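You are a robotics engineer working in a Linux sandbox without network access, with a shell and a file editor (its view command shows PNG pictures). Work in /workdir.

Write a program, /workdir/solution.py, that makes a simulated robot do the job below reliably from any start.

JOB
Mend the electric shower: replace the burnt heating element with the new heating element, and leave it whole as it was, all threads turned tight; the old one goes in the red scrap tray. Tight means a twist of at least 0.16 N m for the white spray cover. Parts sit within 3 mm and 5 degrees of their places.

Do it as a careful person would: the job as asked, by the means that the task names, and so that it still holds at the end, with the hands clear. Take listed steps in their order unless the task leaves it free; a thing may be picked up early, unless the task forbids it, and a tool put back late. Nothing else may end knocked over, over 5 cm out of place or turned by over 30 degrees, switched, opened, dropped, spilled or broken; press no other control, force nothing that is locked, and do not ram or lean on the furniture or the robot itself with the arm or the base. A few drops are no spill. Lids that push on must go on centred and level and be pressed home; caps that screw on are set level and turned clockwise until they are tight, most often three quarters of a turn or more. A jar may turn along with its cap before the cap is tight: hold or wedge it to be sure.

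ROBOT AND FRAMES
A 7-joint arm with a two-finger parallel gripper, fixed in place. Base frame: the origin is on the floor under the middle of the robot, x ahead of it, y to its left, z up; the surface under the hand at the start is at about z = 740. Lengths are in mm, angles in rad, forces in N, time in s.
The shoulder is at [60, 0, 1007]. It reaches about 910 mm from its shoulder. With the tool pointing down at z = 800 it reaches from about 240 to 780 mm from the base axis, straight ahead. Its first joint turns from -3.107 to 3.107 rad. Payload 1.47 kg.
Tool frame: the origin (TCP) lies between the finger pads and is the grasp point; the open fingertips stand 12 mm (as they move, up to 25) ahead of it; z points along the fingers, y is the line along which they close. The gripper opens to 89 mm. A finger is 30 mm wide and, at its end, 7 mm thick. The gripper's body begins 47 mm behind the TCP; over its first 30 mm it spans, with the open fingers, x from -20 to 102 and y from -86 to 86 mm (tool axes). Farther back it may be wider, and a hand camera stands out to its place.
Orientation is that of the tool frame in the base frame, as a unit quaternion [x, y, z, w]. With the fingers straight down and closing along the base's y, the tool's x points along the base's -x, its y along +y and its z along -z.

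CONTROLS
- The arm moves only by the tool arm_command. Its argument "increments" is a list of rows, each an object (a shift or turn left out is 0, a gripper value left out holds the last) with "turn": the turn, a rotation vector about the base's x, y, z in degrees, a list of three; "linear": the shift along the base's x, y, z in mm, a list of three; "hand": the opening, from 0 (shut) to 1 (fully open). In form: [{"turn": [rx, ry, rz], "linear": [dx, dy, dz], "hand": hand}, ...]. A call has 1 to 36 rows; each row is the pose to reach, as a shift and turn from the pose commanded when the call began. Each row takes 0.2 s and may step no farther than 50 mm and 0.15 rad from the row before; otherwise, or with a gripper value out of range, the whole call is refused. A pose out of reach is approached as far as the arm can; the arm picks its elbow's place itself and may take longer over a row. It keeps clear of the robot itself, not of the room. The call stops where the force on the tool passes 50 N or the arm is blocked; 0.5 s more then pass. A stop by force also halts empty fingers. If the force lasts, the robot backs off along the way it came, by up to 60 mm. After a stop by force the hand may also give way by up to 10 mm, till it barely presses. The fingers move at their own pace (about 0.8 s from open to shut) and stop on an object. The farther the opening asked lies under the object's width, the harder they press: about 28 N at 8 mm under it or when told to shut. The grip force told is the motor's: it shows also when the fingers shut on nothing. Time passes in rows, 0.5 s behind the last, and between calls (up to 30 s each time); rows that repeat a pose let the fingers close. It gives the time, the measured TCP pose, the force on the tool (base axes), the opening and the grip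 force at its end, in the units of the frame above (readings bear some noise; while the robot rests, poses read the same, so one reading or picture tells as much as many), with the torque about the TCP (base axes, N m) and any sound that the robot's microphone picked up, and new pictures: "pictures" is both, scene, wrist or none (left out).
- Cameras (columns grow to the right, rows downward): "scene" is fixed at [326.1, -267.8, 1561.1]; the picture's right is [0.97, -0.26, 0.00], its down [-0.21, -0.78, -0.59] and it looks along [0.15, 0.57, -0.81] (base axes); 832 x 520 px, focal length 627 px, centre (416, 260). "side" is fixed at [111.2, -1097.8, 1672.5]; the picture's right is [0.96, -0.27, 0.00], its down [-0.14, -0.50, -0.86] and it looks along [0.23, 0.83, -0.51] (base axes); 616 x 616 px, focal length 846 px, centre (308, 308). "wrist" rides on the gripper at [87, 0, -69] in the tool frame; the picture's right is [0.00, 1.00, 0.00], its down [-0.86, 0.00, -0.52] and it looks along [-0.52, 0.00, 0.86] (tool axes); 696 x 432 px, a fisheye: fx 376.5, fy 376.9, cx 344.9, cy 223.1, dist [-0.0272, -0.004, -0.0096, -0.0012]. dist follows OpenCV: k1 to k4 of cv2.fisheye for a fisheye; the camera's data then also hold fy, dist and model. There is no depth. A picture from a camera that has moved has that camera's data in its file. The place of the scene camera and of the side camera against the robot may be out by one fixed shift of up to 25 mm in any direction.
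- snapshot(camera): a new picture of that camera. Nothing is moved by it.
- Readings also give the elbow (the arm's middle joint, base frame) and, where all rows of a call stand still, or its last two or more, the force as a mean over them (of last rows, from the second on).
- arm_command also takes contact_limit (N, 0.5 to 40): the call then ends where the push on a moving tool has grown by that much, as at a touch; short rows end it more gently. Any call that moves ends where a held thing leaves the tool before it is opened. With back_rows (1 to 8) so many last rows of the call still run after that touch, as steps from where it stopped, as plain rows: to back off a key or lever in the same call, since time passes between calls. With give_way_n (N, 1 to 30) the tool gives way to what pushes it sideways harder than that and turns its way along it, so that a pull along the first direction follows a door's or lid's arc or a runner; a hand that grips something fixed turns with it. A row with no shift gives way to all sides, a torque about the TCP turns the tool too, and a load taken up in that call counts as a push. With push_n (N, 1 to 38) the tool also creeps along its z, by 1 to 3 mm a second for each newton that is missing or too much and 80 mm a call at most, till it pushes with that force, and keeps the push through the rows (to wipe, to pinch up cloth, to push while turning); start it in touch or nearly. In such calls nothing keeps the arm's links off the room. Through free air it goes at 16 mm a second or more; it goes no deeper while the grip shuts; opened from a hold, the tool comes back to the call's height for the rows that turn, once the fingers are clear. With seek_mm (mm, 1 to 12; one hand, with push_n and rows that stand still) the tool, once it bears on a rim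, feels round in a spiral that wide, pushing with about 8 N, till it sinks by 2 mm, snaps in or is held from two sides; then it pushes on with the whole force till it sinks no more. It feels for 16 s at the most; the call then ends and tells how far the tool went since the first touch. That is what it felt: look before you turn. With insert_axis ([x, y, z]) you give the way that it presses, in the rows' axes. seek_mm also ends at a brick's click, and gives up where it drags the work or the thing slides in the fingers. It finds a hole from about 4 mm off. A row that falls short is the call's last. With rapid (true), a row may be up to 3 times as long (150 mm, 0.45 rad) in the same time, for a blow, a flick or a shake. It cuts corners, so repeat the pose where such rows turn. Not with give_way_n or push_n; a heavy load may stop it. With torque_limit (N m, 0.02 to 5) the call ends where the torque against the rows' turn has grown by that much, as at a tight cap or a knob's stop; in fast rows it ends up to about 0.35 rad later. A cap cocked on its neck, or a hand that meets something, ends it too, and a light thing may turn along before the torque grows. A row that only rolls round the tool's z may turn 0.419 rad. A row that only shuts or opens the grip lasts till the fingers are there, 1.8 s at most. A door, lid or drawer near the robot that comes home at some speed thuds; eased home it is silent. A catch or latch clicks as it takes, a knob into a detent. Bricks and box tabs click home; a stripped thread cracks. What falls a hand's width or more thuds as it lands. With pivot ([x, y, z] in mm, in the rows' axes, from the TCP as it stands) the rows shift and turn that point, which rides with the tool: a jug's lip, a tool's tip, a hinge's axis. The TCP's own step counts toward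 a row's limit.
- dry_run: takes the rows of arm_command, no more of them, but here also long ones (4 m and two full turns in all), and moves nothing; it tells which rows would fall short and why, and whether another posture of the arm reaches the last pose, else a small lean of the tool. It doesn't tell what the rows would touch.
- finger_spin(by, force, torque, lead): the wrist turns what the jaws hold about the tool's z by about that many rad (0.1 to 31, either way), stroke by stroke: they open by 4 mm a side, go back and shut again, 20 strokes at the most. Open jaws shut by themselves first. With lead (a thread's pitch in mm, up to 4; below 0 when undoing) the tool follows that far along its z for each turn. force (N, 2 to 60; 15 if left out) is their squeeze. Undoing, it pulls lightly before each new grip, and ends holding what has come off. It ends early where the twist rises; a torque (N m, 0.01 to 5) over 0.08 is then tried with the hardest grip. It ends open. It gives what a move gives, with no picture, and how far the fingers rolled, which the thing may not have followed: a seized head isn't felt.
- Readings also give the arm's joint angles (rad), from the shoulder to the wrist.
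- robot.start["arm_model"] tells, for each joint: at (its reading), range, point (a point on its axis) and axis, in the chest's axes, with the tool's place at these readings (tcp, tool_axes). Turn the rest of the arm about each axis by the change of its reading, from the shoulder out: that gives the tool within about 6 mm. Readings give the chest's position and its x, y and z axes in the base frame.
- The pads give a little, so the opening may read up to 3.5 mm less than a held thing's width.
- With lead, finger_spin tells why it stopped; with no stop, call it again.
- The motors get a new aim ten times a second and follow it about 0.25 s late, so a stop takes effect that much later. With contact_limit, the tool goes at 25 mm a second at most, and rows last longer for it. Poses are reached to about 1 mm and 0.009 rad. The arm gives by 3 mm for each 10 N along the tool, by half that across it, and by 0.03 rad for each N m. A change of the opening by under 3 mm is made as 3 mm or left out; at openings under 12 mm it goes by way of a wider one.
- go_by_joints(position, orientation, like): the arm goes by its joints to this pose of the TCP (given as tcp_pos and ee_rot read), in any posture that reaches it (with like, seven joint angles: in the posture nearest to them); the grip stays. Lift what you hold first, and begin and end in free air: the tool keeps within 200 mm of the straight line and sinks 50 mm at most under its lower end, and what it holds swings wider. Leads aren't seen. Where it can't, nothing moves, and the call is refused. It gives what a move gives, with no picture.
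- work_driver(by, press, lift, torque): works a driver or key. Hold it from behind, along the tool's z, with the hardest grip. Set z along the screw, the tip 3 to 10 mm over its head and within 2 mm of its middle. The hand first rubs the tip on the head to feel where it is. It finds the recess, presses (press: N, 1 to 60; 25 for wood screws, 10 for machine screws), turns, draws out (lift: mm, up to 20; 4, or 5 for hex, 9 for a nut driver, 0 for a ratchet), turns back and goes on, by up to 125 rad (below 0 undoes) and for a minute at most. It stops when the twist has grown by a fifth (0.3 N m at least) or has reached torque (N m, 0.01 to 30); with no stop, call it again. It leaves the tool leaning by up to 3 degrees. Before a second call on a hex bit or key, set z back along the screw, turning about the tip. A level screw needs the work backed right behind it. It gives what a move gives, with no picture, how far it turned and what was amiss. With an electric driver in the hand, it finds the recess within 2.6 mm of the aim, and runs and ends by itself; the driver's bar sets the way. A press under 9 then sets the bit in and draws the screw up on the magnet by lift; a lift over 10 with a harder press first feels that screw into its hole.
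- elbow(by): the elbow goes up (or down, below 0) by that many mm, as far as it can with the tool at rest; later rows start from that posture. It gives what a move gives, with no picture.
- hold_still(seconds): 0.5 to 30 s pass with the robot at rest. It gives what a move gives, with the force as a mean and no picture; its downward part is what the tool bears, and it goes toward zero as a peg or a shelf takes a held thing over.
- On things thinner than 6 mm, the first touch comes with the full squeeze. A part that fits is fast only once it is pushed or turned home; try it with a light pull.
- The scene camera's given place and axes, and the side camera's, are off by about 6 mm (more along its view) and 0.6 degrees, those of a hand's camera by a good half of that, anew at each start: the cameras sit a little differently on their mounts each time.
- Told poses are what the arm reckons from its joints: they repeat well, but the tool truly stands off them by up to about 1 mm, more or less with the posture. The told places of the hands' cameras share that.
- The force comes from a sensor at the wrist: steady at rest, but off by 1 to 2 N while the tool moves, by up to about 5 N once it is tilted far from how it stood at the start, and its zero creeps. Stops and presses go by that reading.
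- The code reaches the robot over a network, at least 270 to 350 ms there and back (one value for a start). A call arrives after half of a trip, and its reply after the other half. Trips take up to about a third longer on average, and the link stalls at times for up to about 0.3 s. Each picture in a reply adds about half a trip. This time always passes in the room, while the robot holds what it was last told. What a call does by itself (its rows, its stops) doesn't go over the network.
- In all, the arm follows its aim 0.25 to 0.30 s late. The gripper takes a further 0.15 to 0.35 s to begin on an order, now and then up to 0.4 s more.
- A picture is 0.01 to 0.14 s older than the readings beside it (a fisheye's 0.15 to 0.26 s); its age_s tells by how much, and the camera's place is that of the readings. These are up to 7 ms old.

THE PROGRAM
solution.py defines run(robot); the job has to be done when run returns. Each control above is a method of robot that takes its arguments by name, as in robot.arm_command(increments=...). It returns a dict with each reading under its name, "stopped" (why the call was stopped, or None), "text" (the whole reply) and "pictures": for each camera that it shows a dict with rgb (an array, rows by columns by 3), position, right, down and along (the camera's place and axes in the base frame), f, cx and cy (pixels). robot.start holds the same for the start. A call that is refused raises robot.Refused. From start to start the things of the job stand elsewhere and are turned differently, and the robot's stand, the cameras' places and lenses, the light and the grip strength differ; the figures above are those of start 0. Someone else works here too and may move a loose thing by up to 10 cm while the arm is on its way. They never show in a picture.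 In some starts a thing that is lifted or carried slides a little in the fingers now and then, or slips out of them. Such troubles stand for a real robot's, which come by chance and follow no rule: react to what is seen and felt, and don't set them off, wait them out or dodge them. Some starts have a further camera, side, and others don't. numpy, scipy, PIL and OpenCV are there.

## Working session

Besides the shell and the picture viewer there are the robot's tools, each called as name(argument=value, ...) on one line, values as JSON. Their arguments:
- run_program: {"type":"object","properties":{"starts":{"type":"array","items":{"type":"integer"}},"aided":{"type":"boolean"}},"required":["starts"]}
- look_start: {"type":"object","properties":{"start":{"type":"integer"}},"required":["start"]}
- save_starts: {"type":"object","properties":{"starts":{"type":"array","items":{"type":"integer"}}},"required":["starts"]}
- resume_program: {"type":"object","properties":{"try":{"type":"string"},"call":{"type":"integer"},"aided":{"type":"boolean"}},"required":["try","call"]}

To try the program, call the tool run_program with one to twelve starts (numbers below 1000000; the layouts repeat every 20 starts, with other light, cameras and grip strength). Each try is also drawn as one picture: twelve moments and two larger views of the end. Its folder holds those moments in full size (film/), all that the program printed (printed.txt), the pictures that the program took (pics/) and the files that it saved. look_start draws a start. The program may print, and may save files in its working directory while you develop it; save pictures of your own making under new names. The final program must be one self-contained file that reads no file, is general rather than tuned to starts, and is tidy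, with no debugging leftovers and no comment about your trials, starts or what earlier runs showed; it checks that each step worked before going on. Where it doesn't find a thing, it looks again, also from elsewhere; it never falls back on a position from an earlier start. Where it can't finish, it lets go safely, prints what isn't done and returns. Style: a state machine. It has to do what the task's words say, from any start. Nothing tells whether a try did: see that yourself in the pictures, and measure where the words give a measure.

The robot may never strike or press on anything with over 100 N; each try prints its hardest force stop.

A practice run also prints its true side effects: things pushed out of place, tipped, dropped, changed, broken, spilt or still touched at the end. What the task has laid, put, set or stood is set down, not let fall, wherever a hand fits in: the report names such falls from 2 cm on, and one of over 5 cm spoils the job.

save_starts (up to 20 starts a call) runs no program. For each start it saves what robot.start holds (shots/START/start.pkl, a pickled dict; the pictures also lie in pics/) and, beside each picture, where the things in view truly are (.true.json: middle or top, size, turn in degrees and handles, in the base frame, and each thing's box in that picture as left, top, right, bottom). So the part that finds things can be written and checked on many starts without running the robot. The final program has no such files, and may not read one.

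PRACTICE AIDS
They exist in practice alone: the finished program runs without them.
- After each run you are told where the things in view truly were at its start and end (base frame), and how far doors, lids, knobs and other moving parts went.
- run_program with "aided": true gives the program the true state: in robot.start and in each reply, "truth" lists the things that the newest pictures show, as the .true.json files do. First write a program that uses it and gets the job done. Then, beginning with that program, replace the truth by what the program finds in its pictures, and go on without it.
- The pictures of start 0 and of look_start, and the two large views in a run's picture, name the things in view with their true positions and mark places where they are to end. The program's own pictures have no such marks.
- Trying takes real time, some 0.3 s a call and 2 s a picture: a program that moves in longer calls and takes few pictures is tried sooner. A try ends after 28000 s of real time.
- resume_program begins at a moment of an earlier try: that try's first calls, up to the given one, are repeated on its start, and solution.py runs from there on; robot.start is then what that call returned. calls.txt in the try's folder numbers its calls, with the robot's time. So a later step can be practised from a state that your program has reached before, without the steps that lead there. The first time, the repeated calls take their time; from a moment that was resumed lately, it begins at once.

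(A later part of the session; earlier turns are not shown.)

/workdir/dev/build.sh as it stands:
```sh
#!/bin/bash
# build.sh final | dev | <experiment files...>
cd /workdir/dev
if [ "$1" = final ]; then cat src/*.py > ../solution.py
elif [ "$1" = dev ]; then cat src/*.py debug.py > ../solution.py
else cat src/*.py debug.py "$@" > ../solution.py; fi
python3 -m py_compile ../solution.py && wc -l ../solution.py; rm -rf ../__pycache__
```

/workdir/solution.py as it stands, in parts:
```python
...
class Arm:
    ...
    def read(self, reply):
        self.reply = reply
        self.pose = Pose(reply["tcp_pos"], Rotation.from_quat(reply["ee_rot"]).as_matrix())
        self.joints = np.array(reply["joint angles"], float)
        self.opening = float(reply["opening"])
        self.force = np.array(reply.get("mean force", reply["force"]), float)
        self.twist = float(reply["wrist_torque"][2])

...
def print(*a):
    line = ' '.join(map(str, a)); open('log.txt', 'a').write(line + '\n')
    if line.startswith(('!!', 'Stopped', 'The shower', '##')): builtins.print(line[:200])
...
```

```bash
cd /workdir/dev; cat src/50_plan.py src/55_scout.py src/58_grip.py
```

```text
# ---------------------------------------------------------------- what stands on the table

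class Solid:
    """The upright prism under a convex part."""

    def __init__(self, points):
        self.sides, self.top = ConvexHull(points[:, :2]).equations, points[:, 2].max()

    def gaps(self, points):
        return np.maximum((points[..., :2] @ self.sides[:, :2].T + self.sides[:, 2]).max(-1), points[..., 2] - self.top)


class Bench:
    """The table, the known things on it, and the patches that no picture showed bare."""

    CELL, CORNER, CELLS = 4.0, np.array([100.0, -950.0]), (225, 475)
    TALL, LEAN = 272.0, 0.45    # whatever is unknown counts as a leaflet that tall, leaning back by that slope

    def __init__(self, height):
        self.height = height
        self.poses, self.solids = {}, {}
        self.table = np.ones(self.CELLS, bool)
        self.gap_to_unknown = np.zeros(self.CELLS)

    def put(self, shape, pose):
        self.poses[shape] = pose
        self.solids[shape] = [Solid(pose @ points) for _, points in shape.parts]

    def take(self, shape):
        self.poses.pop(shape, None)
        self.solids.pop(shape, None)

    def surface(self, corner=CORNER, cells=CELLS, cell=CELL):
        """A grid of points on the table."""
        level = corner + np.moveaxis(np.indices(cells), 0, 2) * cell
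        return np.dstack([level, np.full(cells, self.height)])

    def lookup(self, chart, points):
        cells = np.clip(((points[..., :2] - self.CORNER) / self.CELL).round().astype(int), 0, np.array(self.CELLS) - 1)
        return chart[cells[..., 0], cells[..., 1]]

    def gaps(self, points, skip=()):
        """How far points are from the known things."""
        gaps = [solid.gaps(points) for shape, solids in self.solids.items() if shape not in skip for solid in solids]
        return np.min(gaps + [np.full(points.shape[:-1], 1e3)], axis=0)

    def over_table(self, points):
        return self.lookup(ndimage.binary_fill_holes(self.table), points)

    def confine(self, view):
        """Leaves out of a view the pixels that have anything but the table behind them."""
        spots = view.hit(np.moveaxis(np.indices(view.clear.shape)[::-1], 0, 2), Pose(self.height * UP))
        view.clear *= self.lookup(ndimage.binary_erosion(self.table, iterations=3), spots)
        return view

    def bears(self, shape, points, within):
        """Whether some points of a thing lie over the table, and that near to it or to something else that is known."""
        above = points[:, 2].min() - self.height
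        return self.over_table(points.mean(0)) and above > -10 and min(above, self.gaps(points, [shape]).min()) < within

    def floor(self, point, skip=()):
        """The height of the surface under a point."""
        return max([self.height] + [solid.top for shape, solids in self.solids.items() if shape not in skip for solid in solids
                                    if solid.top < point[2] and solid.gaps(point * [1, 1, 0]) < 0])

    def chart(self, views):
        grid = self.surface()
        bare = np.dstack([view.shows([table], grid)[0] for view in views]).max(2) > 0.6
        patches, _ = ndimage.label(ndimage.binary_opening(bare | (self.gaps(grid) < 14), iterations=3))
        self.table = patches == np.bincount(patches[patches > 0]).argmax()
        self.table |= ~ndimage.binary_opening(~self.table, np.ones((9, 9)), border_value=1)
        unknown = ~self.table
        unknown[:int(np.median(self.table.argmax(0)[self.table.any(0)])) + 6] = False      # before the front edge
        self.gap_to_unknown = ndimage.distance_transform_edt(~unknown) * self.CELL

    def clearance(self, points, skip=()):
        """The least gap between points and all that stands on the table."""
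        above = points[:, 2] - self.height
        unknown = np.maximum(self.lookup(self.gap_to_unknown, points - np.outer(above, self.LEAN * X)), above - self.TALL)
        return float(np.minimum(unknown, self.gaps(points, skip)).min())

    def spots(self, near, room):
        """Free places on the table, the best first: with so much room round them, near a place and in easy reach."""
        grid = self.surface()[::5, ::5].reshape(-1, 3)
        free = np.minimum(self.lookup(ndimage.distance_transform_edt(self.table) * self.CELL, grid), self.gaps(grid))
        strain = np.maximum(np.linalg.norm(grid[:, :2], axis=1) - 600, 0)
        merit = np.minimum(free, room) - 0.2 * np.linalg.norm(grid - near, axis=1) - 0.5 * strain
        return [grid[index] for index in np.argsort(-merit)[:400] if free[index] > 0.55 * room]


# ---------------------------------------------------------------- getting about

def box_surface(low, high, spacing):
    edges = [np.linspace(a, b, int((b - a) / spacing) + 2) for a, b in zip(low, high)]
    points = np.array(list(itertools.product(*edges)))
    return points[np.any((points == low) | (points == high), axis=1)]


HAND_BODY = np.vstack([box_surface([-20, -86, -77], [102, 86, -47], 24), box_surface([62, -25, -95], [112, 25, -47], 24),
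                       box_surface([-75, -30, -135], [-35, 30, -85], 24)]
                      + [circle(52, z, 12) for z in range(-290, -79, 35)])
NOTHING = np.zeros((0, 3))


@lru_cache(maxsize=None)
def finger_points(opening):
    return np.vstack([box_surface(low, high, 9) for low, high in finger_boxes(opening)])


class Pilot:
    """Takes the hand, and what it holds, from place to place without meeting anything."""

    MARGIN = 14.0
    SAG = 14.0          # a load may have slid that far out of the fingers
    LOOSE = 92.0        # loose things may have been moved: long ways lead over the tallest of them

    def __init__(self, arm, camera, bench):
        self.arm, self.camera, self.bench, self.kinematics = arm, camera, bench, arm.kinematics
        self.load = NOTHING

    def clearance(self, pose, floor=0.0):
        points = pose @ np.vstack([HAND_BODY, finger_points(round(self.arm.opening)), self.load, self.load + [0, 0, self.SAG]])
        return min(self.bench.clearance(points), points[:, 2].min() - self.bench.height - floor)

    def can_work(self, grasp, skip=(), room=9.0):
        """Whether the arm reaches a grasp, with so much room round the hand."""
        body = grasp.pose @ HAND_BODY
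        return (body[:, 2].min() - self.bench.height >= 9 and self.bench.clearance(body) >= room
                and self.bench.clearance(grasp.fingers, skip) >= 0
                and self.kinematics.posture(grasp.hover, grasp.pose) is not None)

    def is_cramped(self, pose):
        """Whether the arm has to fold up so far for a pose that it may go over into an awkward posture."""
        return self.kinematics.wrist_distance(pose) < 370

    def is_roomy(self, grasp):
        return not self.is_cramped(grasp.pose) and self.can_work(grasp, room=30.0)

    def ways(self, goal, then):
        """Ways to a pose, the lowest first: straight, or as the joints would go if the wrist has to turn over."""
        kinematics, start = self.kinematics, self.arm.aim
        posture = kinematics.posture(goal, *then)
        heights = np.arange(min(start.p[2], goal.p[2]), self.bench.height + 420, 10)
        floor = self.LOOSE if level_distance(start.p, goal.p) > 40 else 0.0
        for by_joints, height in itertools.product((False, True), heights):
            first, last = start.at_height(max(height, start.p[2])), goal.at_height(max(height, goal.p[2]))
            if not by_joints:
                way = [first] + straight_way(first, last)
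            else:
                ends = kinematics.follow(self.arm.joints, first), posture if posture is None else kinematics.follow(posture, last)
                if ends[0] is None or ends[1] is None:
                    continue
                way = [first] + kinematics.joint_way(*ends)[1:-1] + [last]
            if all(self.clearance(pose, floor) >= self.MARGIN for pose in way) and (
                    by_joints or kinematics.follow(self.arm.joints, *way, goal, *then) is not None):
                yield way

    def unwind(self):
        """Brings the arm back into its usual posture, high over the table."""
        arm, bearing = self.arm, np.clip(self.kinematics.bearing(self.arm.pose.p), -60, 60)
        place = np.r_[self.kinematics.shoulder[:2], self.bench.height + 370] + 490 * direction(bearing)
        arm.strive(arm.aim.at_height(max(arm.aim.p[2], place[2] - 40)))
        arm.strive(Pose(place, aligning(arm.aim.R[:, 2], -UP) @ arm.aim.R))
        home = Pose(place, hand_axes(bearing))
        posture = self.kinematics.posture(home)
        try:
            arm.swing(home, posture)
        except arm.robot.Refused:
            halfway = (arm.joints + posture) / 2
            arm.swing(self.kinematics.forward(halfway)[0], halfway)
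            arm.swing(home, posture)

    def travel(self, goal, *then):
        """Goes to a pose, in a posture from which the further poses lie straight on."""
        awkward = abs(self.arm.joints[2]) > 1.0 and not self.arm.holding and level_distance(self.arm.aim.p, goal.p) > 40
        way = None if awkward else next(self.ways(goal, then), None)
        if way is None:
            self.unwind()
            way = next(self.ways(goal, then), None)
        if way is None:
            raise Trouble("there is no free way for the hand")
        corners = [self.arm.aim] + way + [goal]
        self.arm.trace([pose for a, b in zip(corners, corners[1:]) if np.abs(a.step_to(b)).max() > 1e-3
                        for pose in straight_way(a, b)] + [goal])

    def viewpoint(self, target, distance, side=0.0, pitch=31.0):
        """A free pose for a look at a target, as near as may be to one asked; or None."""
        for extra, swing, tip in itertools.product((0, 60, 140), (0, 40, -40, 90, -90), (0, -16, 16, -31, 30)):
            pose = self.camera.aimed(target, distance + extra, self.kinematics.bearing(target) + side + swing, pitch + tip)
            if (self.clearance(pose, self.LOOSE) >= self.MARGIN and 290 < self.kinematics.wrist_distance(pose) < 695
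                    and self.kinematics.posture(pose) is not None):
                return pose
        return None

    def look_at(self, target, distance, side=0.0, pitch=31.0):
        """A view of a target from above; `side` is the camera's heading, counted from the arm's."""
        pose = self.viewpoint(target, distance, side, pitch)
        if pose is None:
            raise Trouble("a place cannot be looked at")
        self.travel(pose)
        return self.camera.look(self.load)


# ---------------------------------------------------------------- looking for things

def guises(shape):
    return (COVER, FALLEN_COVER) if shape is COVER else (shape,)


class Scout:
    """Finds the shower and the loose things, and enters them on the bench."""

    def __init__(self, pilot):
        self.pilot, self.camera, self.bench = pilot, pilot.camera, pilot.bench
        self.views, self.shower = [], None
        self.bench.put(ROBOT, Pose(pilot.kinematics.shoulder).at_height(self.bench.height))

    def sweep(self, side=0.0):
        """Views of the whole table from high up."""
        kinematics = self.pilot.kinematics
        foot = self.bench.poses[ROBOT].p
        bearings = (-32, 8, 45) if kinematics.bearing(self.pilot.arm.pose.p) < 8 else (45, 8, -32)
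        return [self.pilot.look_at(foot + 520 * direction(bearing), 500, side) for bearing in bearings]

    def candidates(self, shape, views, around=None, rise=0.0, apart=20.0):
        """Likely poses of a thing, the best first: all over the table, or round a place."""
        corner, cells = (Bench.CORNER, 2 * np.array(Bench.CELLS)) if around is None else (around[:2] - 200, (200, 200))
        surface = self.bench.surface(corner, cells, 2.0) + rise * UP
        poses = []
        for _, pose in sorted((hit for view in views for hit in search(view, shape, surface)), key=lambda hit: -hit[0]):
            if self.bench.over_table(pose.p) and all(level_distance(pose.p, other.p) > apart for other in poses):
                poses.append(pose)
        return poses[:4]

    def spot(self, shape, views, around=None):
        """The pose of a thing that the views show resting in its usual way, or None."""
        return next(filter(None, (measure(views, shape, guess) for guess in self.candidates(shape, views, around))), None)

    def find(self, shape):
        """The pose of a loose thing: it is looked for where it was last, then all over the table."""
        for side in (0, 75):
            for place in self.places(shape, side):
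                pose = self.examine(shape, place, side)
                if pose and shape is not TRAY and level_distance(pose.p, place) > 50:
                    pose = self.examine(shape, pose.p, side)
                if pose:
                    self.bench.put(shape, pose)
                    return pose
        raise Impasse(f"the {shape.name} was not found")

    def places(self, shape, side):
        if shape in self.bench.poses:
            yield self.bench.poses[shape].p
        views = [self.bench.confine(view) for view in self.sweep(side)]
        for guise in guises(shape):
            yield from (pose.p for pose in self.candidates(guise, views, apart=90.0))

    def examine(self, shape, place, side):
        """The pose of a thing near a place, or None."""
        floor, distance = np.r_[place[:2], self.bench.height], 200 + 1.2 * shape.radius
        target = floor + (PLATE_TOP if level_distance(place, self.shower.p) < 90 else shape.radius / 2) * UP
        stands = [(side, 31)] if shape is TRAY else [(side, 31), (side + 70, 0), (side - 70, 0)]
        if not all(self.pilot.viewpoint(target, distance, *stand) for stand in stands):
            return None
        views = [self.bench.confine(self.pilot.look_at(target, distance, *stand)) for stand in stands]
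        if shape is TRAY:
            return self.spot(shape, views, around=place)
        poses = (self.settled(shape, views, pose) for pose in self.sightings(shape, views, floor) if pose)
        pose = next((pose for pose in poses if self.bench.bears(shape, pose @ shape.points, 15)), None)
        if pose and shape is CUP:
            return self.tell_ends(CUP, pose)
        if not pose and shape in ELEMENTS and level_distance(place, self.shower.p) < 30 and not self.socket_is_empty():
            return self.shower @ Pose(SEATS[shape] * UP)
        return pose

    def sightings(self, shape, views, floor):
        """For each likely place in the views: the pose of the thing there, or None."""
        if shape is COVER:
            for rise in (0, COVER_SEAT - COVER_SKIRT):
                for guess in self.candidates(COVER, views, floor, rise)[:2]:
                    yield recognise_cover(views, guess)
        for guise in guises(shape):
            for lump in [lump for lump in lumps(views, guise, floor) if self.bench.bears(shape, lump[None], 1.4 * shape.radius)][:3]:
                pose = recognise(views, guise, lump)
                if pose and self.bench.over_table(pose.p):
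                    yield self.tell_ends(COVER, pose) if guise is FALLEN_COVER else pose

    def settled(self, shape, views, pose):
        """A pose made exact if it is nearly one of lying flat on the table, or if nothing is near to prop the thing up."""
        up, rise = min(shape.rests, key=lambda rest: tilt_of(pose.R @ rest[0]))
        slant, above = tilt_of(pose.R @ up), pose.p[2] - self.bench.height - rise
        alone = self.bench.gaps(pose @ shape.points * [1, 1, 0], [shape]).min() > 10
        if slant < (4 if shape is COVER and up[2] else 25) and -20 < above < (20 if alone else 3.5):
            flat = Pose(pose.p - above * UP, aligning(pose.R @ up, UP) @ pose.R)
            return measure(views[::-1], shape, flat) or pose
        return pose

    def tell_ends(self, shape, pose):
        """The pose of the cup or the cover with its z to the closed end, from a look at one of the ends."""
        top, bottom = (CUP_HALF, -CUP_HALF) if shape is CUP else (-2.0, -COVER_SKIRT)
        bearing, other_way = self.pilot.kinematics.bearing(pose.p), Pose((top + bottom) * UP, turn(X, 180))
        if pose.R[:, 2] @ (direction(bearing) + 2 * UP) < 0:
            pose = pose @ other_way
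        face, tilt = pose @ Pose(top * UP), tilt_of(pose.R[:, 2])
        side = wrap(heading_of(pose.R[:, 2]) - bearing) if tilt > 45 else 0
        return pose if is_closed_end(self.pilot.look_at(face.p, 220, side, 31 - tilt / 2), shape, face) else pose @ other_way

    def socket_is_empty(self):
        socket = self.shower @ Pose(SOCKET_TOP * UP)
        return find_socket(self.pilot.look_at(socket.p, 180), socket) is not None

    def survey(self, side):
        """Finds the shower and charts the table."""
        views = self.sweep(side)
        for guess in self.candidates(COVER, views, rise=COVER_SEAT - COVER_SKIRT):
            views.append(self.pilot.look_at(guess.p, 280, side))
            cover = measure(views, COVER, guess)
            if cover:
                self.views = views + [self.pilot.look_at(cover.p + [x, y, -COVER_SEAT], 430, side)
                                      for x, y in ((-130, -170), (-130, 170), (10, 170))]
                self.chart(cover)
                return
        raise Trouble("the shower was not found")

    def calibrate(self, height):
        """Corrects the camera on the cover, whose height is known, and charts the table anew."""
        cover = self.bench.poses[COVER].at_height(height)
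        self.views += [self.pilot.look_at(cover.p, distance, side, pitch) for distance, side, pitch in (
            (170, 0, 25), (150, 90, 0), (160, 140, -5), (250, 70, 15),
            (250, -70, 15), (160, -140, -5), (150, -90, 0), (150, 0, 0))]
        self.chart(calibrate(self.camera, self.views, cover, height))

    def chart(self, cover):
        foot = cover.p - COVER_SEAT * UP
        wide = [view for view in self.views if view.eye.p[2] > foot[2] + 350]
        patches = [Patch(view, SHOWER, foot) for view in wide]
        guess = max((Pose(foot, turn(UP, heading)) for heading in SHOWER.headings),
                    key=lambda pose: sum(patch.overlap(pose)[0].sum() for patch in patches))
        self.shower, _ = fit_shape(wide, SHOWER, guess, swivel(UP, 100))
        self.bench.height = foot[2]
        self.bench.put(SHOWER_BODY, self.shower)
        self.bench.put(COVER, cover)
        self.bench.chart(self.views)
        for shape in (TRAY, BOARD, NEW_ELEMENT):
            pose = self.spot(shape, wide)
            if pose:
                self.bench.put(shape, pose)
        self.bench.chart(self.views)


# ---------------------------------------------------------------- ways to grip

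HOVER = 60.0            # distance from a grip at which the hand takes a last look
KNOB_OPENING = 58
WALL = 3.0              # thickness of the cover's wall
PLUG_PITCH = 55.0       # an element taken off the table at this pitch can be stood up by turning the wrist


class Grasp:
    """A pose of the hand at a thing, with the opening before the grip and the width gripped.

    The hand comes from the direction `way`.  With `feel`, it first dips to touch the surface that is to be
    2 mm under its shut fingertips.  A part that is held `ready` can go straight on to the shower.
    """

    def __init__(self, pose, opening, width=0.0, cost=0.0, way=UP, feel=False, ready=False):
        self.pose, self.opening, self.width, self.cost, self.feel, self.ready = pose, opening, width, cost, feel, ready
        self.hover = pose.shifted(HOVER * way)
        self.dip = feel * (2 + (fingertip(opening) - fingertip(width)) * pose.R[2, 2])

    @cached_property
    def fingers(self):
        """Points of the open fingers where they come the lowest."""
        return self.pose.shifted(-max(self.dip - 2, 0) * UP) @ finger_points(self.opening)

    def resembles(self, other):
        step = self.pose.step_to(other.pose)
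        return np.linalg.norm(step[:3]) < 3.5 and np.linalg.norm(step[3:]) < 0.15


def reaching(spot, axes, width, normal, depth):
    """The hand's pose with its pads at a spot and its fingertips so deep beyond that, against a normal."""
    tip = fingertip(width)
    pose = hand_with([-11 * np.clip(2 * axes[:, 0] @ normal, -1, 1), 0, tip - 5.5], spot, axes)
    foremost = np.min((pose @ fingertip_corners(width) - spot) @ normal)
    return pose.shifted(-(depth + foremost) * normal)


def axial_grasp(shape, pose, axes, cost=0.0, snug=False):
    """Across the axis of the cover's knob, of the cup or of an element that stands; `snug` for want of room."""
    axis = pose.R[:, 2]
    ready = axes[:, 2] @ axis < -0.995
    if shape is COVER:
        hand = reaching(pose @ (11 * UP), axes, 2 * KNOB_RADIUS, axis, 7.2)
        return Grasp(hand, KNOB_OPENING, 2 * KNOB_RADIUS, cost, way=-axes[:, 2], ready=ready)
    rise, width = (12.0, 50) if shape is CUP else (7.5, 20)
    depth, play = (4.0, 8) if snug else (10.0, 24)
    return Grasp(reaching(pose @ (rise * UP), axes, width, UP, depth), width + play, width, cost + 2 * snug, ready=ready)


def rim_grasp(cover, axes, side, cost):
    """Pinches the wall of the cover that lies upside down, on one side of the hand."""
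    spot = cover @ ((8 - COVER_SKIRT) * UP) + side * (COVER_RADIUS - WALL / 2) * axes[:, 1]
    return Grasp(reaching(spot, axes, WALL, -cover.R[:, 2], 8.0), 26, WALL, cost, way=-cover.R[:, 2])


def round_grasps(shape, pose, facing, crowded):
    """Grips at the cover or the cup: the more in line with its axis, the better."""
    axis = pose.R[:, 2]
    standing = abs(axis[2]) > 0.998
    headings = facing + np.arange(0, 360, 45) if standing else heading_of(-axis) + np.array([0, 180])
    for heading, snug in itertools.product(headings, {False, crowded and shape is CUP}):
        in_line = -np.degrees(np.arctan2(axis @ direction(heading), axis[2]))
        for pitch in [in_line] * int(abs(in_line) < 55) + [55, 45, 35, 20, 0, -20, -35]:
            cost = abs(wrap(in_line - pitch)) / 25 + abs(wrap(heading - facing)) / 400 + (pitch < -19)
            if shape is not COVER or axis[2] > -0.5:
                yield axial_grasp(shape, pose, hand_axes(heading, pitch), cost, snug)
            elif abs(wrap(in_line - pitch)) > 120:
                yield from (rim_grasp(pose, hand_axes(heading, pitch), side, cost) for side in (1, -1))


def element_grasps(element, bench, crowded):
    """Grips at an element that lies: the one for plugging it in, then others across it and from end to end.

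    Where it is crowded, also narrower ones, and askew ones that turn it into line as they shut."""

    def grasp(spot, heading, pitch, opening, width, cost, ready=False):
        place, axes = element @ spot, hand_axes(heading_of(-element.R[:, 2]) + heading, pitch)
        depth = place[2] - bench.floor(place, ELEMENTS) - 2
        slant = tilt_of(abs(element.R.T @ axes[:, 2])[::-1])
        cost += 0 if ready else slant / 25 + 3 * (slant > 65)
        return Grasp(reaching(place, axes, width, UP, min(depth, 10)), opening, width, cost, feel=depth < 12, ready=ready)

    if abs(element.R[2, 0]) > 0.999 and element.p[2] < bench.height + ELEMENT_RADIUS + 2:
        yield grasp(21 * UP, 0, PLUG_PITCH, 38, 20, -2, ready=True)
    kinds = [(21 * UP, 0, 38, 20, 0), (12 * UP, 0, 38, 20, 0.5), (0 * UP, 90, 68, 54, 2)]
    if crowded:
        kinds += [(-10 * UP, 0, 42, 24, 2), (21 * UP, 0, 29, 20, 2), (4 * UP, 0, 28, 19, 3)]
        kinds += [(along * UP, skew, 44, 20, 5) for along in (18, 0) for skew in (25, -25)]
        kinds += [(side * Y, 90 + skew, opening, 54, cost + abs(side) / 5 + abs(skew) / 8)
                  for side in range(-8, 9, 2) for skew in range(-10, 11, 5) if abs(side) + abs(skew) / 2 < 10
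                  for opening, cost in ((68, 2), (62, 4))]
    for (spot, heading, *rest), flip, pitch in itertools.product(kinds, (0, 180), (0, 10, -10, 20, -20, 35, -35, 50)):
        yield grasp(spot, heading + flip, pitch, *rest)
```

```bash
cd /workdir/dev; cat src/60_job.py
```

```text
# ---------------------------------------------------------------- handling the parts

THREAD_LENGTH, THREAD_PITCH = 6.0, 2.5
TIGHT = 0.27            # N m, well over the 0.16 N m asked for


class Fitter:
    """What the hand can do with the part that is being worked on."""

    def __init__(self, robot):
        self.arm = Arm(robot)
        self.camera = Camera(self.arm)
        self.bench = Bench(740.0)
        self.pilot = Pilot(self.arm, self.camera, self.bench)
        self.scout = Scout(self.pilot)
        self.part = self.in_hand = None
        self.failed_grasps = []

    @property
    def facing(self):
        return heading_of(self.scout.shower.R[:, 0])

    def on_axis(self, height):
        """A pose on the shower's axis, so high over the table."""
        return self.scout.shower @ Pose(height * UP)

    # ---- taking

    def grasps(self, pose, crowded=False):
        if self.part in ELEMENTS:
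            return element_grasps(pose, self.bench, crowded)
        return round_grasps(self.part, pose, self.facing, crowded)

    def choose_grasp(self, pose):
        """A plain grasp if there is ample room for one, else the best of all."""
        with contextlib.suppress(Impasse):
            grasp = self.best(self.grasps(pose))
            if self.bench.clearance(grasp.fingers, [self.part]) > 6 and not any(map(grasp.resembles, self.failed_grasps)):
                return grasp
        return self.best(self.grasps(pose, crowded=True))

    def best(self, grasps):
        """The workable grasp that costs the least, leaves the fingers the most room and has not failed before."""
        def rank(grasp):
            failures = sum(map(grasp.resembles, self.failed_grasps))
            return grasp.cost + 2 * failures - min(8, self.bench.clearance(grasp.fingers, [self.part]))

        for grasp in sorted(grasps, key=rank):
            if self.pilot.can_work(grasp, [self.part]):
                return grasp
        raise Impasse(f"there is no room for the hand with the {self.part.name}")

    def approach(self, plan):
        """Goes over the part, makes sure of its pose and puts the open fingers round it.  Gives pose and grasp."""
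        expected = self.bench.poses[self.part]
        grasp = plan(expected)
        self.pilot.travel(grasp.hover, grasp.pose)
        pose = measure([self.camera.look()], self.part, expected) or self.scout.find(self.part)
        self.bench.put(self.part, pose)
        if level_distance(pose.p, expected.p) > 8:
            raise Trouble(f"the {self.part.name} has moved")
        grasp = plan(pose)
        self.pilot.travel(grasp.hover, grasp.pose)
        self.arm.grip(grasp.opening)
        self.failed_grasps.append(grasp)        # till it holds
        if grasp.feel:
            if abs(self.touch_down(grasp.pose.shifted(-grasp.dip * UP))) > 3:
                raise Trouble(f"the fingers did not get down beside the {self.part.name}")
            self.arm.shift(grasp.dip * UP)
        else:
            self.arm.lower(grasp.pose)
        return pose, grasp

    def shut(self, width):
        self.arm.grip(0)
        if not -8 < self.arm.opening - width < 5:
            raise Trouble(f"the grip missed the {self.part.name}")
        self.arm.holding, self.arm.gripped, self.failed_grasps = True, self.arm.opening, []

    def carry(self, in_hand):
        """Notes that the part now goes with the hand, in this pose of the tool frame."""
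        if self.part not in ELEMENTS:
            axis = in_hand.R[:, 2]
            in_hand = Pose(in_hand.p, rotation(Y * np.arctan2(axis[0], axis[2])) @ rotation(-X * np.arcsin(axis[1])))
        self.in_hand, self.pilot.load = in_hand, in_hand @ self.part.points
        self.bench.take(self.part)

    def look_in_hand(self):
        """Measures how the cover or the cup sits in the fingers, and tells whether it could."""
        seen = self.part not in ELEMENTS and measure_held(self.camera.look(), self.part, self.in_hand)
        if seen:
            self.carry(seen)
        return bool(seen)

    # ---- putting

    def pitches(self):
        """The hand's pitches that put the held part down at rest, or as nearly as the table allows; the usual way first."""
        def clears_table(pitch):
            return abs(pitch) < 60 and (self.put_down(0 * UP, 0, pitch).pose @ HAND_BODY)[:, 2].min() > 11

        ups = [self.in_hand.R @ up for up, _ in self.part.rests]
        exact = [float(np.degrees(np.arctan2(up[0], -up[2]))) for up in ups if abs(up[1]) < 0.7]
        nearest = [next(filter(clears_table, pitch - np.sign(pitch) * np.arange(0, 28, 3)), None) for pitch in exact]
        return [pitch for pitch in nearest if pitch is not None] or [50.0, -50.0]

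    def put_down(self, spot, heading, pitch, cost=0.0):
        """The grasp in which the held part has come down on a spot."""
        axes = hand_axes(heading, pitch)
        lowest = min((self.pilot.load @ axes[2]).min(), (fingertip_corners(self.arm.opening) @ axes[2]).min() - 2)
        pose = hand_with(self.in_hand.p, spot, axes).at_height(spot[2] - lowest)
        return Grasp(pose, round(self.arm.opening) + 20, cost=cost + 3 * self.pilot.is_cramped(pose))

    def out_of_the_way(self, place, distance):
        """Whether a place is so far from where there is other work to do."""
        work = [self.scout.shower, self.bench.poses.get(NEW_ELEMENT)]
        return all(level_distance(place, pose.p) > distance for pose in work if pose)

    def parking(self):
        """A spot on the table, a heading and a pitch for putting the held part down so that it is easy to take again."""
        spots = [spot for spot in self.bench.spots(near=self.scout.shower @ (-150 * X), room=130) if self.out_of_the_way(spot, 240)]
        for pitch, spot in itertools.product(self.pitches(), spots):
            bearing = self.arm.kinematics.bearing(spot)
            sides = [70, -70, 110, -110, 30, -30, 150, -150, 0]
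            for heading in [self.facing] * (self.part not in ELEMENTS) + [bearing + side for side in sides]:
                first = self.put_down(spot, heading, pitch)
                if self.pilot.is_roomy(first) and self.pilot.is_roomy(
                        min(self.grasps(first.pose @ self.in_hand), key=lambda grasp: grasp.cost)):
                    return spot, heading, pitch
        raise Trouble("there is no free place on the table")

    def touch_down(self, pose, early=4.0, late=5.0, force=3.0):
        """Comes down on to a pose till it touches, and gives how far above that pose it did."""
        if not self.arm.move(pose.shifted(early * UP), pace=5.0, contact_limit=max(force, 5.0)):
            if not self.arm.move(pose.shifted(-late * UP), pace=1.5, contact_limit=force, rest=1):
                return -late
        return self.arm.pose.p[2] - pose.p[2]

    def release(self):
        """Lets go and rises clear."""
        arm, pinching = self.arm, self.arm.holding and self.arm.gripped < 3 * WALL
        if self.in_hand:
            self.bench.put(self.part, arm.pose @ self.in_hand)
        self.in_hand, self.pilot.load = None, NOTHING
        arm.grip(min(arm.opening + 20, OPEN))
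        if pinching:
            arm.shift(-35 * self.bench.poses[COVER].R[:, 2], pace=10.0)
        arm.strive(arm.aim.shifted(np.clip(self.bench.height + 300 - arm.pose.p[2], 0, HOVER) * UP))
        arm.aim = arm.pose
        arm.grip(OPEN)

    # ---- work on the shower

    def feel_top(self, height, within=4.0):
        """Touches the top of what stands on the shower's axis, at about a height, with shut fingers.  Gives the true height."""
        pose = Pose(self.on_axis(0).p, hand_axes(self.facing)).at_height(height + fingertip(0))
        self.pilot.travel(pose.shifted((within + 41) * UP), pose)
        self.arm.move(pose.shifted((within + 12) * UP), opening=0, rest=3)
        if abs(self.touch_down(pose, early=within, late=within + 1, force=2.0)) > within:
            raise Trouble(f"the {self.part.name} is not at its place on the shower")
        return self.arm.pose.p[2] - fingertip(0)

    def at_knob(self, rise, side):
        """The hand's pose at the knob of the cover, which stands so far above its seat."""
        cover = self.on_axis(COVER_SEAT + rise)
        return axial_grasp(COVER, cover, hand_axes(self.arm.kinematics.bearing(cover.p) + side)).pose

    def approach_knob(self):
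        """Puts the open fingers round the knob of the cover on the shower, and gives how far that is above its seat."""
        cover, _ = self.approach(lambda pose: axial_grasp(COVER, pose, hand_axes(self.facing)))
        return float(np.clip(cover.p[2] - self.on_axis(COVER_SEAT).p[2], 0, THREAD_LENGTH))

    def grip_knob(self, rise, side):
        """Lets go of the knob, rolls the hand to a side and grips again."""
        self.arm.grip(KNOB_OPENING)
        self.arm.move(self.at_knob(rise, 0))
        self.arm.settle(self.at_knob(rise, side))
        self.shut(2 * KNOB_RADIUS)

    def turn_knob(self, rise, sense, pace, **limits):
        """Turns the gripped knob by half a turn along its thread: off (sense 1) or on (-1)."""
        shares = np.linspace(0, 1, round(180 / pace) + 1)[1:]
        return self.arm.trace([self.at_knob(rise + sense * share * THREAD_PITCH / 2, sense * (180 * share - 90))
                               for share in shares], **limits)

    def find_holes(self, socket, tips, axes):
        """Looks at the pins over the socket and taps round for the holes.

        `tips` is where the pins end in the tool frame.  Gives None once they are in, else a better idea of that place."""
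        arm = self.arm
        arm.settle(hand_with(tips, socket @ (9 * UP), axes))
        view = self.camera.look()
        pins, socket = find_pins(view, Pose(view.hand @ tips, socket.R)), find_socket(view, socket)
        if pins is None or socket is None:
            raise Trouble("the pins or their holes are not seen")
        tips = view.hand.inverse() @ pins.p
        spots = np.array(list(itertools.product(np.arange(-3.0, 5.1, 0.25), np.arange(-1.0, 1.1, 0.25))))
        belief = np.exp(-0.5 * np.sum(((spots - PIN_LEAD) / [1.3, 0.35]) ** 2, axis=1))
        for _ in range(9):
            x, y = spots[belief.argmax()]
            arm.settle(hand_with(tips, socket @ [x, y, 3.0], axes))
            arm.move(hand_with(tips, socket @ [x, y, -4.5], axes), pace=1.0, contact_limit=3.0, rest=1)
            tapped = socket.inverse() @ arm.pose @ tips
            if tapped[2] < -3.0:
                return None
            arm.shift(3 * UP)
            if abs(tapped[2]) > 1.6:
                break
            belief *= 1 - 0.9 * np.exp(-np.sum(((spots - tapped[:2]) / 0.7) ** 2, axis=1))
        return tips - axes.T @ UP * tapped[2]


# ---------------------------------------------------------------- the state machine

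# The steps in their order: the part, whether it goes on, and the step in words.
STEPS = ((COVER, False, "taking the spray cover off"),
         (CUP, False, "taking the blue cup off"),
         (BURNT_ELEMENT, False, "putting the burnt heating element into the scrap tray"),
         (NEW_ELEMENT, True, "plugging the new heating element in"),
         (CUP, True, "putting the blue cup back on"),
         (COVER, True, "screwing the spray cover on tight"))
PATIENCE = 16           # decisions and troubles that one step may take


class Job(Fitter):
    """Each state does something, checks it and gives the next state.

    survey -> gauge -> advance -> decide, and then for each step
        off:  unscrew | pull | pick -> park | scrap -> (locate) -> decide -> advance
        on:   pick -> (park -> locate -> decide -> pick) -> plug | set_on -> press | tighten -> inspect -> advance
    Any trouble leads to recover, and so to a fresh look for the part.
    """

    def __init__(self, robot):
        super().__init__(robot)
        self.part, self.fitting, self.step, self.tries = COVER, False, -1, 0
        self.tops, self.trouble = {}, None

    def run(self):
        state = self.survey
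        while state:
            try:
                state = state()
            except (Trouble, self.arm.robot.Refused) as trouble:
                self.trouble, self.tries = trouble, self.tries + (4 if isinstance(trouble, Impasse) else 1)
                state = self.recover if self.tries < PATIENCE else self.give_up

    def is_seated(self, pose):
        off = self.on_axis(SEATS[self.part]).inverse() @ pose
        return level_distance(off.p, UP) < 6 and -4 < off.p[2] < 9 and tilt_of(off.R[:, 2]) < (3 if self.part is COVER else 8)

    def is_put_away(self, pose):
        if self.part is BURNT_ELEMENT:
            return TRAY in self.bench.poses and all(abs(self.bench.poses[TRAY].inverse() @ pose.p) < [54, 34, 10])
        standing = tilt_of(pose.R[:, 2]) < 5 and abs(pose.p[2] - self.bench.height - self.part.lying.p[2]) < 5
        return standing and self.out_of_the_way(pose.p, 200)

    # ---- states that steer

    def survey(self):
        self.scout.survey(side=(0, 40, -40)[self.tries % 3])
        return self.gauge

    def gauge(self):
        """Feels the height of the cover and corrects the camera on it."""
        self.tops[COVER] = self.feel_top(self.on_axis(COVER_SEAT + KNOB_TOP).p[2], within=30.0)
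        self.arm.shift(40 * UP, opening=OPEN)
        self.scout.calibrate(self.tops[COVER] - KNOB_TOP)
        for part in (CUP, BURNT_ELEMENT):
            self.bench.put(part, self.on_axis(SEATS[part]))
        return self.advance

    def advance(self):
        self.step, self.tries = self.step + 1, 0
        if self.step == len(STEPS):
            print("The shower is mended.")
            return None
        self.part, self.fitting, _ = STEPS[self.step]
        return self.locate if self.part is NEW_ELEMENT else self.decide

    def locate(self):
        self.scout.find(self.part)
        return self.decide

    def decide(self):
        """Chooses the next state by where the part is."""
        self.tries += 1
        if self.tries > PATIENCE:
            raise Trouble(f"the {self.part.name} does not get to its place")
        pose = self.bench.poses[self.part]
        if self.is_seated(pose):
            if self.part is COVER:
                return self.tighten if self.fitting else self.unscrew
            return self.press if self.fitting else self.pull
        return self.advance if not self.fitting and self.is_put_away(pose) else self.pick

    def recover(self):
        """Puts down what is still in the hand, or gets the hand clear and looks again."""
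        if self.in_hand and self.arm.holding:
            self.arm.shift(20 * UP)
            return self.park
        self.release()
        return self.locate if self.step >= 0 else self.survey

    def give_up(self):
        with contextlib.suppress(Trouble, self.arm.robot.Refused):
            if self.in_hand and self.arm.holding:
                self.arm.move(self.arm.aim.at_height(self.bench.height), pace=5.0, contact_limit=5.0)
        with contextlib.suppress(Trouble, self.arm.robot.Refused):
            self.release()
        print(f"Stopped: {self.trouble}.  Not done:", "; ".join(words for *_, words in STEPS[max(self.step, 0):]))

    # ---- states that take a part

    def unscrew(self):
        rise = self.approach_knob()
        for _ in range(9):
            self.grip_knob(rise, -90)
            if rise > THREAD_LENGTH - 0.7:
                in_hand = self.arm.pose.inverse() @ self.on_axis(COVER_SEAT + rise)
                if not self.arm.shift(8 * UP, pace=2.0, contact_limit=8):
                    self.carry(in_hand)
                    return self.park
                self.arm.move(self.at_knob(rise, -90))
            self.turn_knob(rise, 1, pace=7.5)
            rise = min(rise + THREAD_PITCH / 2, THREAD_LENGTH)
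        raise Trouble("the spray cover does not come off its thread")

    def pull(self):
        """Notes the height of the cup or the burnt element, and pulls it off the shower."""
        half, seat = self.part.points[:, 2].max(), self.on_axis(SEATS[self.part])
        top = self.feel_top(seat.p[2] + half)
        self.tops.setdefault(self.part, top)
        self.arm.shift(20 * UP)
        pose = seat.at_height(top - half)
        grasp = axial_grasp(self.part, pose, hand_axes(self.facing))
        self.arm.grip(grasp.opening)
        self.arm.lower(grasp.pose)
        self.shut(grasp.width)
        self.carry(self.arm.pose.inverse() @ pose)
        self.arm.shift(30 * UP, pace=3.0, rest=1)
        return self.park if self.part is CUP else self.scrap

    def pick(self):
        """Takes the loose part, however it lies."""
        pose, grasp = self.approach(self.choose_grasp)
        self.shut(grasp.width)
        self.carry(grasp.pose.inverse() @ pose)
        self.arm.shift(40 * UP, pace=20.0)
        if self.part is BURNT_ELEMENT:
            return self.scrap
        if not (self.fitting and grasp.ready):
            return self.park
        return self.plug if self.part is NEW_ELEMENT else self.set_on

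    # ---- states that put it somewhere

    def park(self):
        """Puts the part on a free spot of the table, the right way up if the grip allows it."""
        spot, heading, pitch = self.parking()
        pose = self.put_down(spot, heading, pitch).pose
        self.pilot.travel(pose.shifted(35 * UP), pose)
        seen = self.look_in_hand()
        pitch = min(self.pitches(), key=lambda now: abs(now - pitch))
        early = self.touch_down(self.put_down(spot, heading, pitch).pose, late=10.0)
        if early > 30:
            raise Trouble("something is in the way")
        self.release()
        as_planned = self.tries == 1 and seen and abs(early) < 4 and abs(pitch) < 10
        return self.decide if as_planned else self.locate

    def scrap(self):
        """Lays the burnt element in the tray, as flat as the grip allows."""
        tray = self.scout.find(TRAY)
        pose = self.best(self.put_down(tray @ (TRAY_FLOOR * UP), heading_of(tray.R[:, 0]) + side, share * pitch,
                                       cost=abs(np.sin(np.radians(side))) + (1 - share) * abs(pitch) / 5)
                         for pitch in self.pitches() for share in (1, 0.7, 0.4) for side in range(0, 360, 15)).pose
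        self.pilot.travel(pose.shifted(45 * UP), pose)
        if self.touch_down(pose, early=6.0, late=10.0) > 14:
            raise Trouble("the burnt heating element met the tray's rim")
        self.release()
        self.scout.find(TRAY)
        return self.locate

    def plug(self):
        """Stands the new element up and puts its pins into the socket."""
        socket, axes = self.on_axis(SOCKET_TOP), hand_axes(self.facing + 180, PLUG_PITCH - 90)
        tips = self.in_hand @ (-ELEMENT_HALF * UP)
        # A touch on the flat plate beside the socket tells how low the pins hang.
        beside = hand_with(tips, socket @ [0, 36, PLATE_TOP - SOCKET_TOP], axes)
        self.pilot.travel(beside.shifted(40 * UP), beside)
        tips = tips - axes.T @ UP * self.touch_down(beside, early=14.0, late=8.0)
        self.arm.shift(18 * UP)
        for _ in range(3):
            tips = self.find_holes(socket, tips, axes)
            if tips is None:
                self.arm.shift(-7 * UP, pace=1.0, contact_limit=6)
                self.release()
                self.bench.put(NEW_ELEMENT, self.on_axis(SEATS[NEW_ELEMENT]))
                return self.press
        raise Trouble("the pins did not find their holes")

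    def set_on(self):
        """Sets the cup or the cover on the shower, centred and level."""
        place = self.on_axis(SEATS[self.part] + (THREAD_LENGTH if self.part is COVER else 1.0)).p

        def seated():
            return hand_with(self.in_hand.p, place, hand_axes(self.facing, self.pitches()[0]))

        def is_on():
            self.look_in_hand()
            return abs(self.arm.pose.p[2] - seated().p[2]) < 3

        self.pilot.travel(seated().shifted(80 * UP), seated())
        if not self.look_in_hand():
            raise Trouble(f"the {self.part.name} is not seen in the hand")
        self.arm.settle(seated().at_height(self.arm.aim.p[2]))
        self.touch_down(seated(), early=10.0)
        if not is_on():
            self.arm.bear(10, seek_mm=5)
            if not is_on():
                raise Trouble(f"the {self.part.name} does not go on")
        self.release()
        return self.tighten if self.part is COVER else self.press

    # ---- states that make it fast

    def press(self):
        """Presses the cup or the new element with the fingertips till its top is as low as it was before."""
        top = self.tops[CUP if self.part is CUP else BURNT_ELEMENT]
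        self.feel_top(top)
        for _ in range(3):
            for force in (18, 37):
                self.arm.bear(force, seconds=1.4, give_way_n=1.5)
            self.arm.shift(25 * UP, rest=5)
            if self.feel_top(top) - top < 0.6:
                self.arm.shift(HOVER * UP, opening=OPEN)
                return self.advance
        raise Trouble(f"the {self.part.name} does not go home")

    def tighten(self):
        rise = self.approach_knob()
        for _ in range(9):
            self.grip_knob(rise, 90)
            if self.turn_knob(rise - 0.6, -1, pace=4.5, torque_limit=0.2):
                for _ in range(12):
                    self.arm.move(Pose(self.arm.aim.p, turn(UP, -1.5) @ self.arm.aim.R), rest=2)
                    if self.arm.twist > TIGHT:
                        self.release()
                        return self.inspect
            rise = max(rise - THREAD_PITCH / 2, 0)
        self.release()
        return self.start_over

    def inspect(self):
        """Checks that the tight cover is level and as low as it was before."""
        seat = self.on_axis(COVER_SEAT)
        found = fit_cover(self.pilot.look_at(seat.p, 170, 0, 10), seat, level=False)
        if not found:
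            raise Trouble("the spray cover is not seen on the shower")
        self.bench.put(COVER, found[0])
        return self.advance if found[0].p[2] - seat.p[2] < 2 and tilt_of(found[0].R[:, 2]) < 2 else self.start_over

    def start_over(self):
        """Takes off a cover that has not run home on its thread."""
        self.tries += 2
        return self.unscrew


def run(robot):
    Job(robot).run()
```

```bash
cd /workdir/dev; ./build.sh final; cd /workdir; python3 - <<'E'
import ast,re,collections
s=open('solution.py').read()
t=ast.parse(s)
names=collections.Counter(re.findall(r'[A-Za-z_]\w*',s))
for n in ast.walk(t):
    if isinstance(n,(ast.FunctionDef,ast.ClassDef)) and names[n.name]<2: print('unused def',n.name)
    if isinstance(n,ast.Name) and isinstance(n.ctx,ast.Store) and names[n.id]<2: print('unused name',n.id,n.lineno)
    if isinstance(n,ast.Attribute) and isinstance(n.ctx,ast.Store) and names[n.attr]<2: print('unused attr',n.attr,n.lineno)
print(max(len(l) for l in s.splitlines()))
E
grep -nE "open\(|print\(|truth|pickle|imwrite|debug|TODO" solution.py; cat dev/sum.sh; ls
```

```text
1743 ../solution.py
unused def __matmul__
133
1548:            print("The shower is mended.")
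1583:        print(f"Stopped: {self.trouble}.  Not done:", "; ".join(words for *_, words in STEPS[max(self.step, 0):]))
#!/bin/bash
# summary of the logs of a batch
for r in /workdir/runs/$1_*; do echo "-- $(basename $r) $(grep '^==' $r/log.txt | tail -1)"; grep -E "${2:-^!!|##|UNWIND}" $r/log.txt | cut -c1-${3:-170}; done
dev
pics
runs
shots
solution.py
start0
tmp
```

run_program(starts=[580,581,582,583,584,585,586,587,588,589])

```text
start 580: the program ran to its end; ended at 769 s after 339 calls; force stops 0; side effects: none; picture: runs/055_start580/film.png
truly, at the start (base frame, mm): new heating element middle [483.0, 226.0, 754.0], turned -98.0 degrees; white spray cover middle [570.0, 150.0, 850.0], turned -90.0 degrees; red scrap tray top [458.0, 16.0, 744.0], turned -60.0 degrees; red scrap tray middle [458.0, 16.0, 754.0], turned -60.0 degrees
truly, at the end (base frame, mm): new heating element middle [570.0, 150.0, 838.0], turned 92.0 degrees; white spray cover middle [570.0, 150.0, 850.0], turned -11.0 degrees; burnt heating element middle [461.0, 7.0, 753.0], turned 30.0 degrees; red scrap tray top [458.0, 16.0, 744.0], turned -60.0 degrees; red scrap tray middle [458.0, 16.0, 754.0], turned -60.0 degrees; element board middle [510.0, 340.0, 749.0], turned -90.0 degrees; leaflet middle [778.0, 399.0, 873.0], turned -81.0 degrees
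The shower is mended.

start 581: the program ran to its end; ended at 669 s after 301 calls; force stops 0; side effects: none; picture: runs/055_start581/film.png
truly, at the start (base frame, mm): new heating element middle [618.0, 488.0, 749.0], turned 41.0 degrees; white spray cover middle [570.0, 350.0, 850.0], turned -90.0 degrees; red scrap tray top [441.0, 206.0, 744.0], turned -123.0 degrees
truly, at the end (base frame, mm): new heating element middle [570.0, 350.0, 838.0], turned 89.0 degrees; white spray cover middle [570.0, 350.0, 850.0], turned 154.0 degrees; burnt heating element middle [448.0, 215.0, 753.0], turned 147.0 degrees; red scrap tray top [441.0, 206.0, 744.0], turned -123.0 degrees; red scrap tray middle [441.0, 206.0, 754.0], turned -123.0 degrees; element board middle [510.0, 540.0, 749.0], turned -90.0 degrees; leaflet middle [813.0, 429.0, 873.0], turned -85.0 degrees
The shower is mended.

start 582: the program ran to its end; ended at 679 s after 302 calls; force stops 0; side effects: none; picture: runs/055_start582/film.png
truly, at the start (base frame, mm): new heating element middle [470.0, 303.0, 749.0], turned -178.0 degrees; white spray cover middle [570.0, 250.0, 850.0], turned -90.0 degrees; red scrap tray top [484.0, 68.0, 744.0], turned -55.0 degrees
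truly, at the end (base frame, mm): new heating element middle [570.0, 250.0, 838.0], turned 92.0 degrees; white spray cover middle [570.0, 250.0, 850.0], turned 162.0 degrees; burnt heating element middle [481.0, 70.0, 753.0], turned -145.0 degrees; red scrap tray top [484.0, 68.0, 744.0], turned -55.0 degrees; red scrap tray middle [484.0, 68.0, 754.0], turned -55.0 degrees; element board middle [510.0, 440.0, 749.0], turned -90.0 degrees; leaflet middle [843.0, 412.0, 873.0], turned -79.0 degrees
The shower is mended.

start 583: the program ran to its end; ended at 735 s after 340 calls; force stops 0; side effects: none; picture: runs/055_start583/film.png
truly, at the start (base frame, mm): new heating element middle [578.0, 621.0, 749.0], turned 125.0 degrees; white spray cover middle [570.0, 400.0, 850.0], turned -90.0 degrees; red scrap tray top [397.0, 313.0, 744.0], turned -105.0 degrees; red scrap tray middle [397.0, 313.0, 754.0], turned -105.0 degrees
truly, at the end (base frame, mm): new heating element middle [570.0, 400.0, 838.0], turned 89.0 degrees; white spray cover middle [570.0, 400.0, 850.0], turned -29.0 degrees; burnt heating element middle [401.0, 317.0, 753.0], turned 165.0 degrees; red scrap tray top [397.0, 313.0, 744.0], turned -105.0 degrees; red scrap tray middle [397.0, 313.0, 754.0], turned -105.0 degrees; element board middle [510.0, 590.0, 749.0], turned -90.0 degrees; leaflet middle [829.0, 517.0, 873.0], turned -85.0 degrees
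The shower is mended.

start 584: the program ran to its end; ended at 671 s after 306 calls; force stops 0; side effects: none; picture: runs/055_start584/film.png
truly, at the start (base frame, mm): new heating element middle [449.0, -140.0, 749.0], turned 102.0 degrees; white spray cover middle [570.0, -350.0, 850.0], turned -90.0 degrees; red scrap tray top [448.0, -526.0, 744.0], turned -101.0 degrees
truly, at the end (base frame, mm): new heating element middle [570.0, -350.0, 838.0], turned 91.0 degrees; white spray cover middle [570.0, -350.0, 850.0], turned -146.0 degrees; burnt heating element middle [447.0, -517.0, 753.0], turned 169.0 degrees; red scrap tray top [448.0, -527.0, 744.0], turned -101.0 degrees; element board middle [510.0, -160.0, 749.0], turned -90.0 degrees; red scrap tray middle [448.0, -527.0, 754.0], turned -101.0 degrees; leaflet middle [763.0, -21.0, 873.0], turned -96.0 degrees
The shower is mended.

start 585: the program ran to its end; ended at 836 s after 362 calls; force stops 0; side effects: none; picture: runs/055_start585/film.png
truly, at the start (base frame, mm): new heating element middle [432.0, 463.0, 749.0], turned 164.0 degrees; white spray cover middle [570.0, 250.0, 850.0], turned -90.0 degrees; red scrap tray top [531.0, -6.0, 744.0], turned -58.0 degrees
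truly, at the end (base frame, mm): new heating element middle [570.0, 250.0, 838.0], turned 91.0 degrees; white spray cover middle [570.0, 250.0, 850.0], turned 155.0 degrees; burnt heating element middle [537.0, -11.0, 753.0], turned 33.0 degrees; red scrap tray top [531.0, -6.0, 744.0], turned -58.0 degrees; element board middle [510.0, 440.0, 749.0], turned -90.0 degrees; red scrap tray middle [531.0, -6.0, 754.0], turned -58.0 degrees; leaflet middle [818.0, 508.0, 873.0], turned -97.0 degrees
The shower is mended.

start 586: the program ran to its end; ended at 683 s after 300 calls; force stops 0; side effects: none; picture: runs/055_start586/film.png
truly, at the start (base frame, mm): new heating element middle [434.0, 400.0, 749.0], turned -102.0 degrees; white spray cover middle [570.0, 250.0, 850.0], turned -90.0 degrees; red scrap tray top [527.0, 59.0, 744.0], turned -125.0 degrees; element board middle [510.0, 440.0, 749.0], turned -90.0 degrees; red scrap tray middle [527.0, 59.0, 754.0], turned -125.0 degrees
truly, at the end (base frame, mm): new heating element middle [570.0, 250.0, 838.0], turned 90.0 degrees; white spray cover middle [570.0, 250.0, 850.0], turned 159.0 degrees; burnt heating element middle [534.0, 53.0, 753.0], turned 56.0 degrees; red scrap tray top [527.0, 59.0, 744.0], turned -125.0 degrees; red scrap tray middle [527.0, 59.0, 754.0], turned -125.0 degrees; element board middle [510.0, 440.0, 749.0], turned -90.0 degrees; leaflet middle [853.0, 424.0, 873.0], turned -91.0 degrees
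The shower is mended.

start 587: the program ran to its end; ended at 787 s after 354 calls; force stops 0; side effects: none; picture: runs/055_start587/film.png
truly, at the start (base frame, mm): new heating element middle [618.0, 399.0, 749.0], turned 88.0 degrees; white spray cover middle [570.0, 300.0, 850.0], turned -90.0 degrees; red scrap tray top [559.0, 86.0, 744.0], turned -123.0 degrees; element board middle [510.0, 490.0, 749.0], turned -90.0 degrees
truly, at the end (base frame, mm): new heating element middle [570.0, 300.0, 838.0], turned 90.0 degrees; white spray cover middle [570.0, 300.0, 850.0], turned 156.0 degrees; burnt heating element middle [559.0, 81.0, 753.0], turned -30.0 degrees; red scrap tray top [560.0, 87.0, 744.0], turned -123.0 degrees; element board middle [510.0, 490.0, 749.0], turned -90.0 degrees; red scrap tray middle [560.0, 87.0, 754.0], turned -123.0 degrees; leaflet middle [809.0, 599.0, 873.0], turned -81.0 degrees
The shower is mended.

start 588: the program ran to its end; ended at 684 s after 301 calls; force stops 0; side effects: none; picture: runs/055_start588/film.png
truly, at the start (base frame, mm): new heating element middle [472.0, 357.0, 749.0], turned 151.0 degrees; white spray cover middle [570.0, 350.0, 850.0], turned -90.0 degrees; red scrap tray top [593.0, 170.0, 744.0], turned -79.0 degrees; element board middle [510.0, 540.0, 749.0], turned -90.0 degrees
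truly, at the end (base frame, mm): new heating element middle [570.0, 350.0, 838.0], turned 92.0 degrees; white spray cover middle [570.0, 350.0, 850.0], turned 151.0 degrees; burnt heating element middle [597.0, 162.0, 753.0], turned 11.0 degrees; red scrap tray top [593.0, 171.0, 744.0], turned -79.0 degrees; red scrap tray middle [593.0, 171.0, 754.0], turned -79.0 degrees; element board middle [510.0, 540.0, 749.0], turned -90.0 degrees; leaflet middle [827.0, 622.0, 873.0], turned -80.0 degrees
The shower is mended.

start 589: the program ran to its end; ended at 675 s after 305 calls; force stops 0; side effects: none; picture: runs/055_start589/film.png
truly, at the start (base frame, mm): new heating element middle [541.0, 153.0, 749.0], turned 85.0 degrees; white spray cover middle [570.0, 50.0, 850.0], turned -90.0 degrees; red scrap tray top [626.0, -150.0, 744.0], turned -75.0 degrees; red scrap tray middle [626.0, -150.0, 754.0], turned -75.0 degrees
truly, at the end (base frame, mm): new heating element middle [570.0, 50.0, 838.0], turned 92.0 degrees; white spray cover middle [570.0, 50.0, 850.0], turned 175.0 degrees; burnt heating element middle [628.0, -159.0, 753.0], turned 14.0 degrees; red scrap tray top [626.0, -150.0, 744.0], turned -75.0 degrees; element board middle [510.0, 240.0, 749.0], turned -90.0 degrees; red scrap tray middle [626.0, -150.0, 754.0], turned -75.0 degrees; leaflet middle [785.0, 385.0, 873.0], turned -91.0 degrees
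The shower is mended.
```

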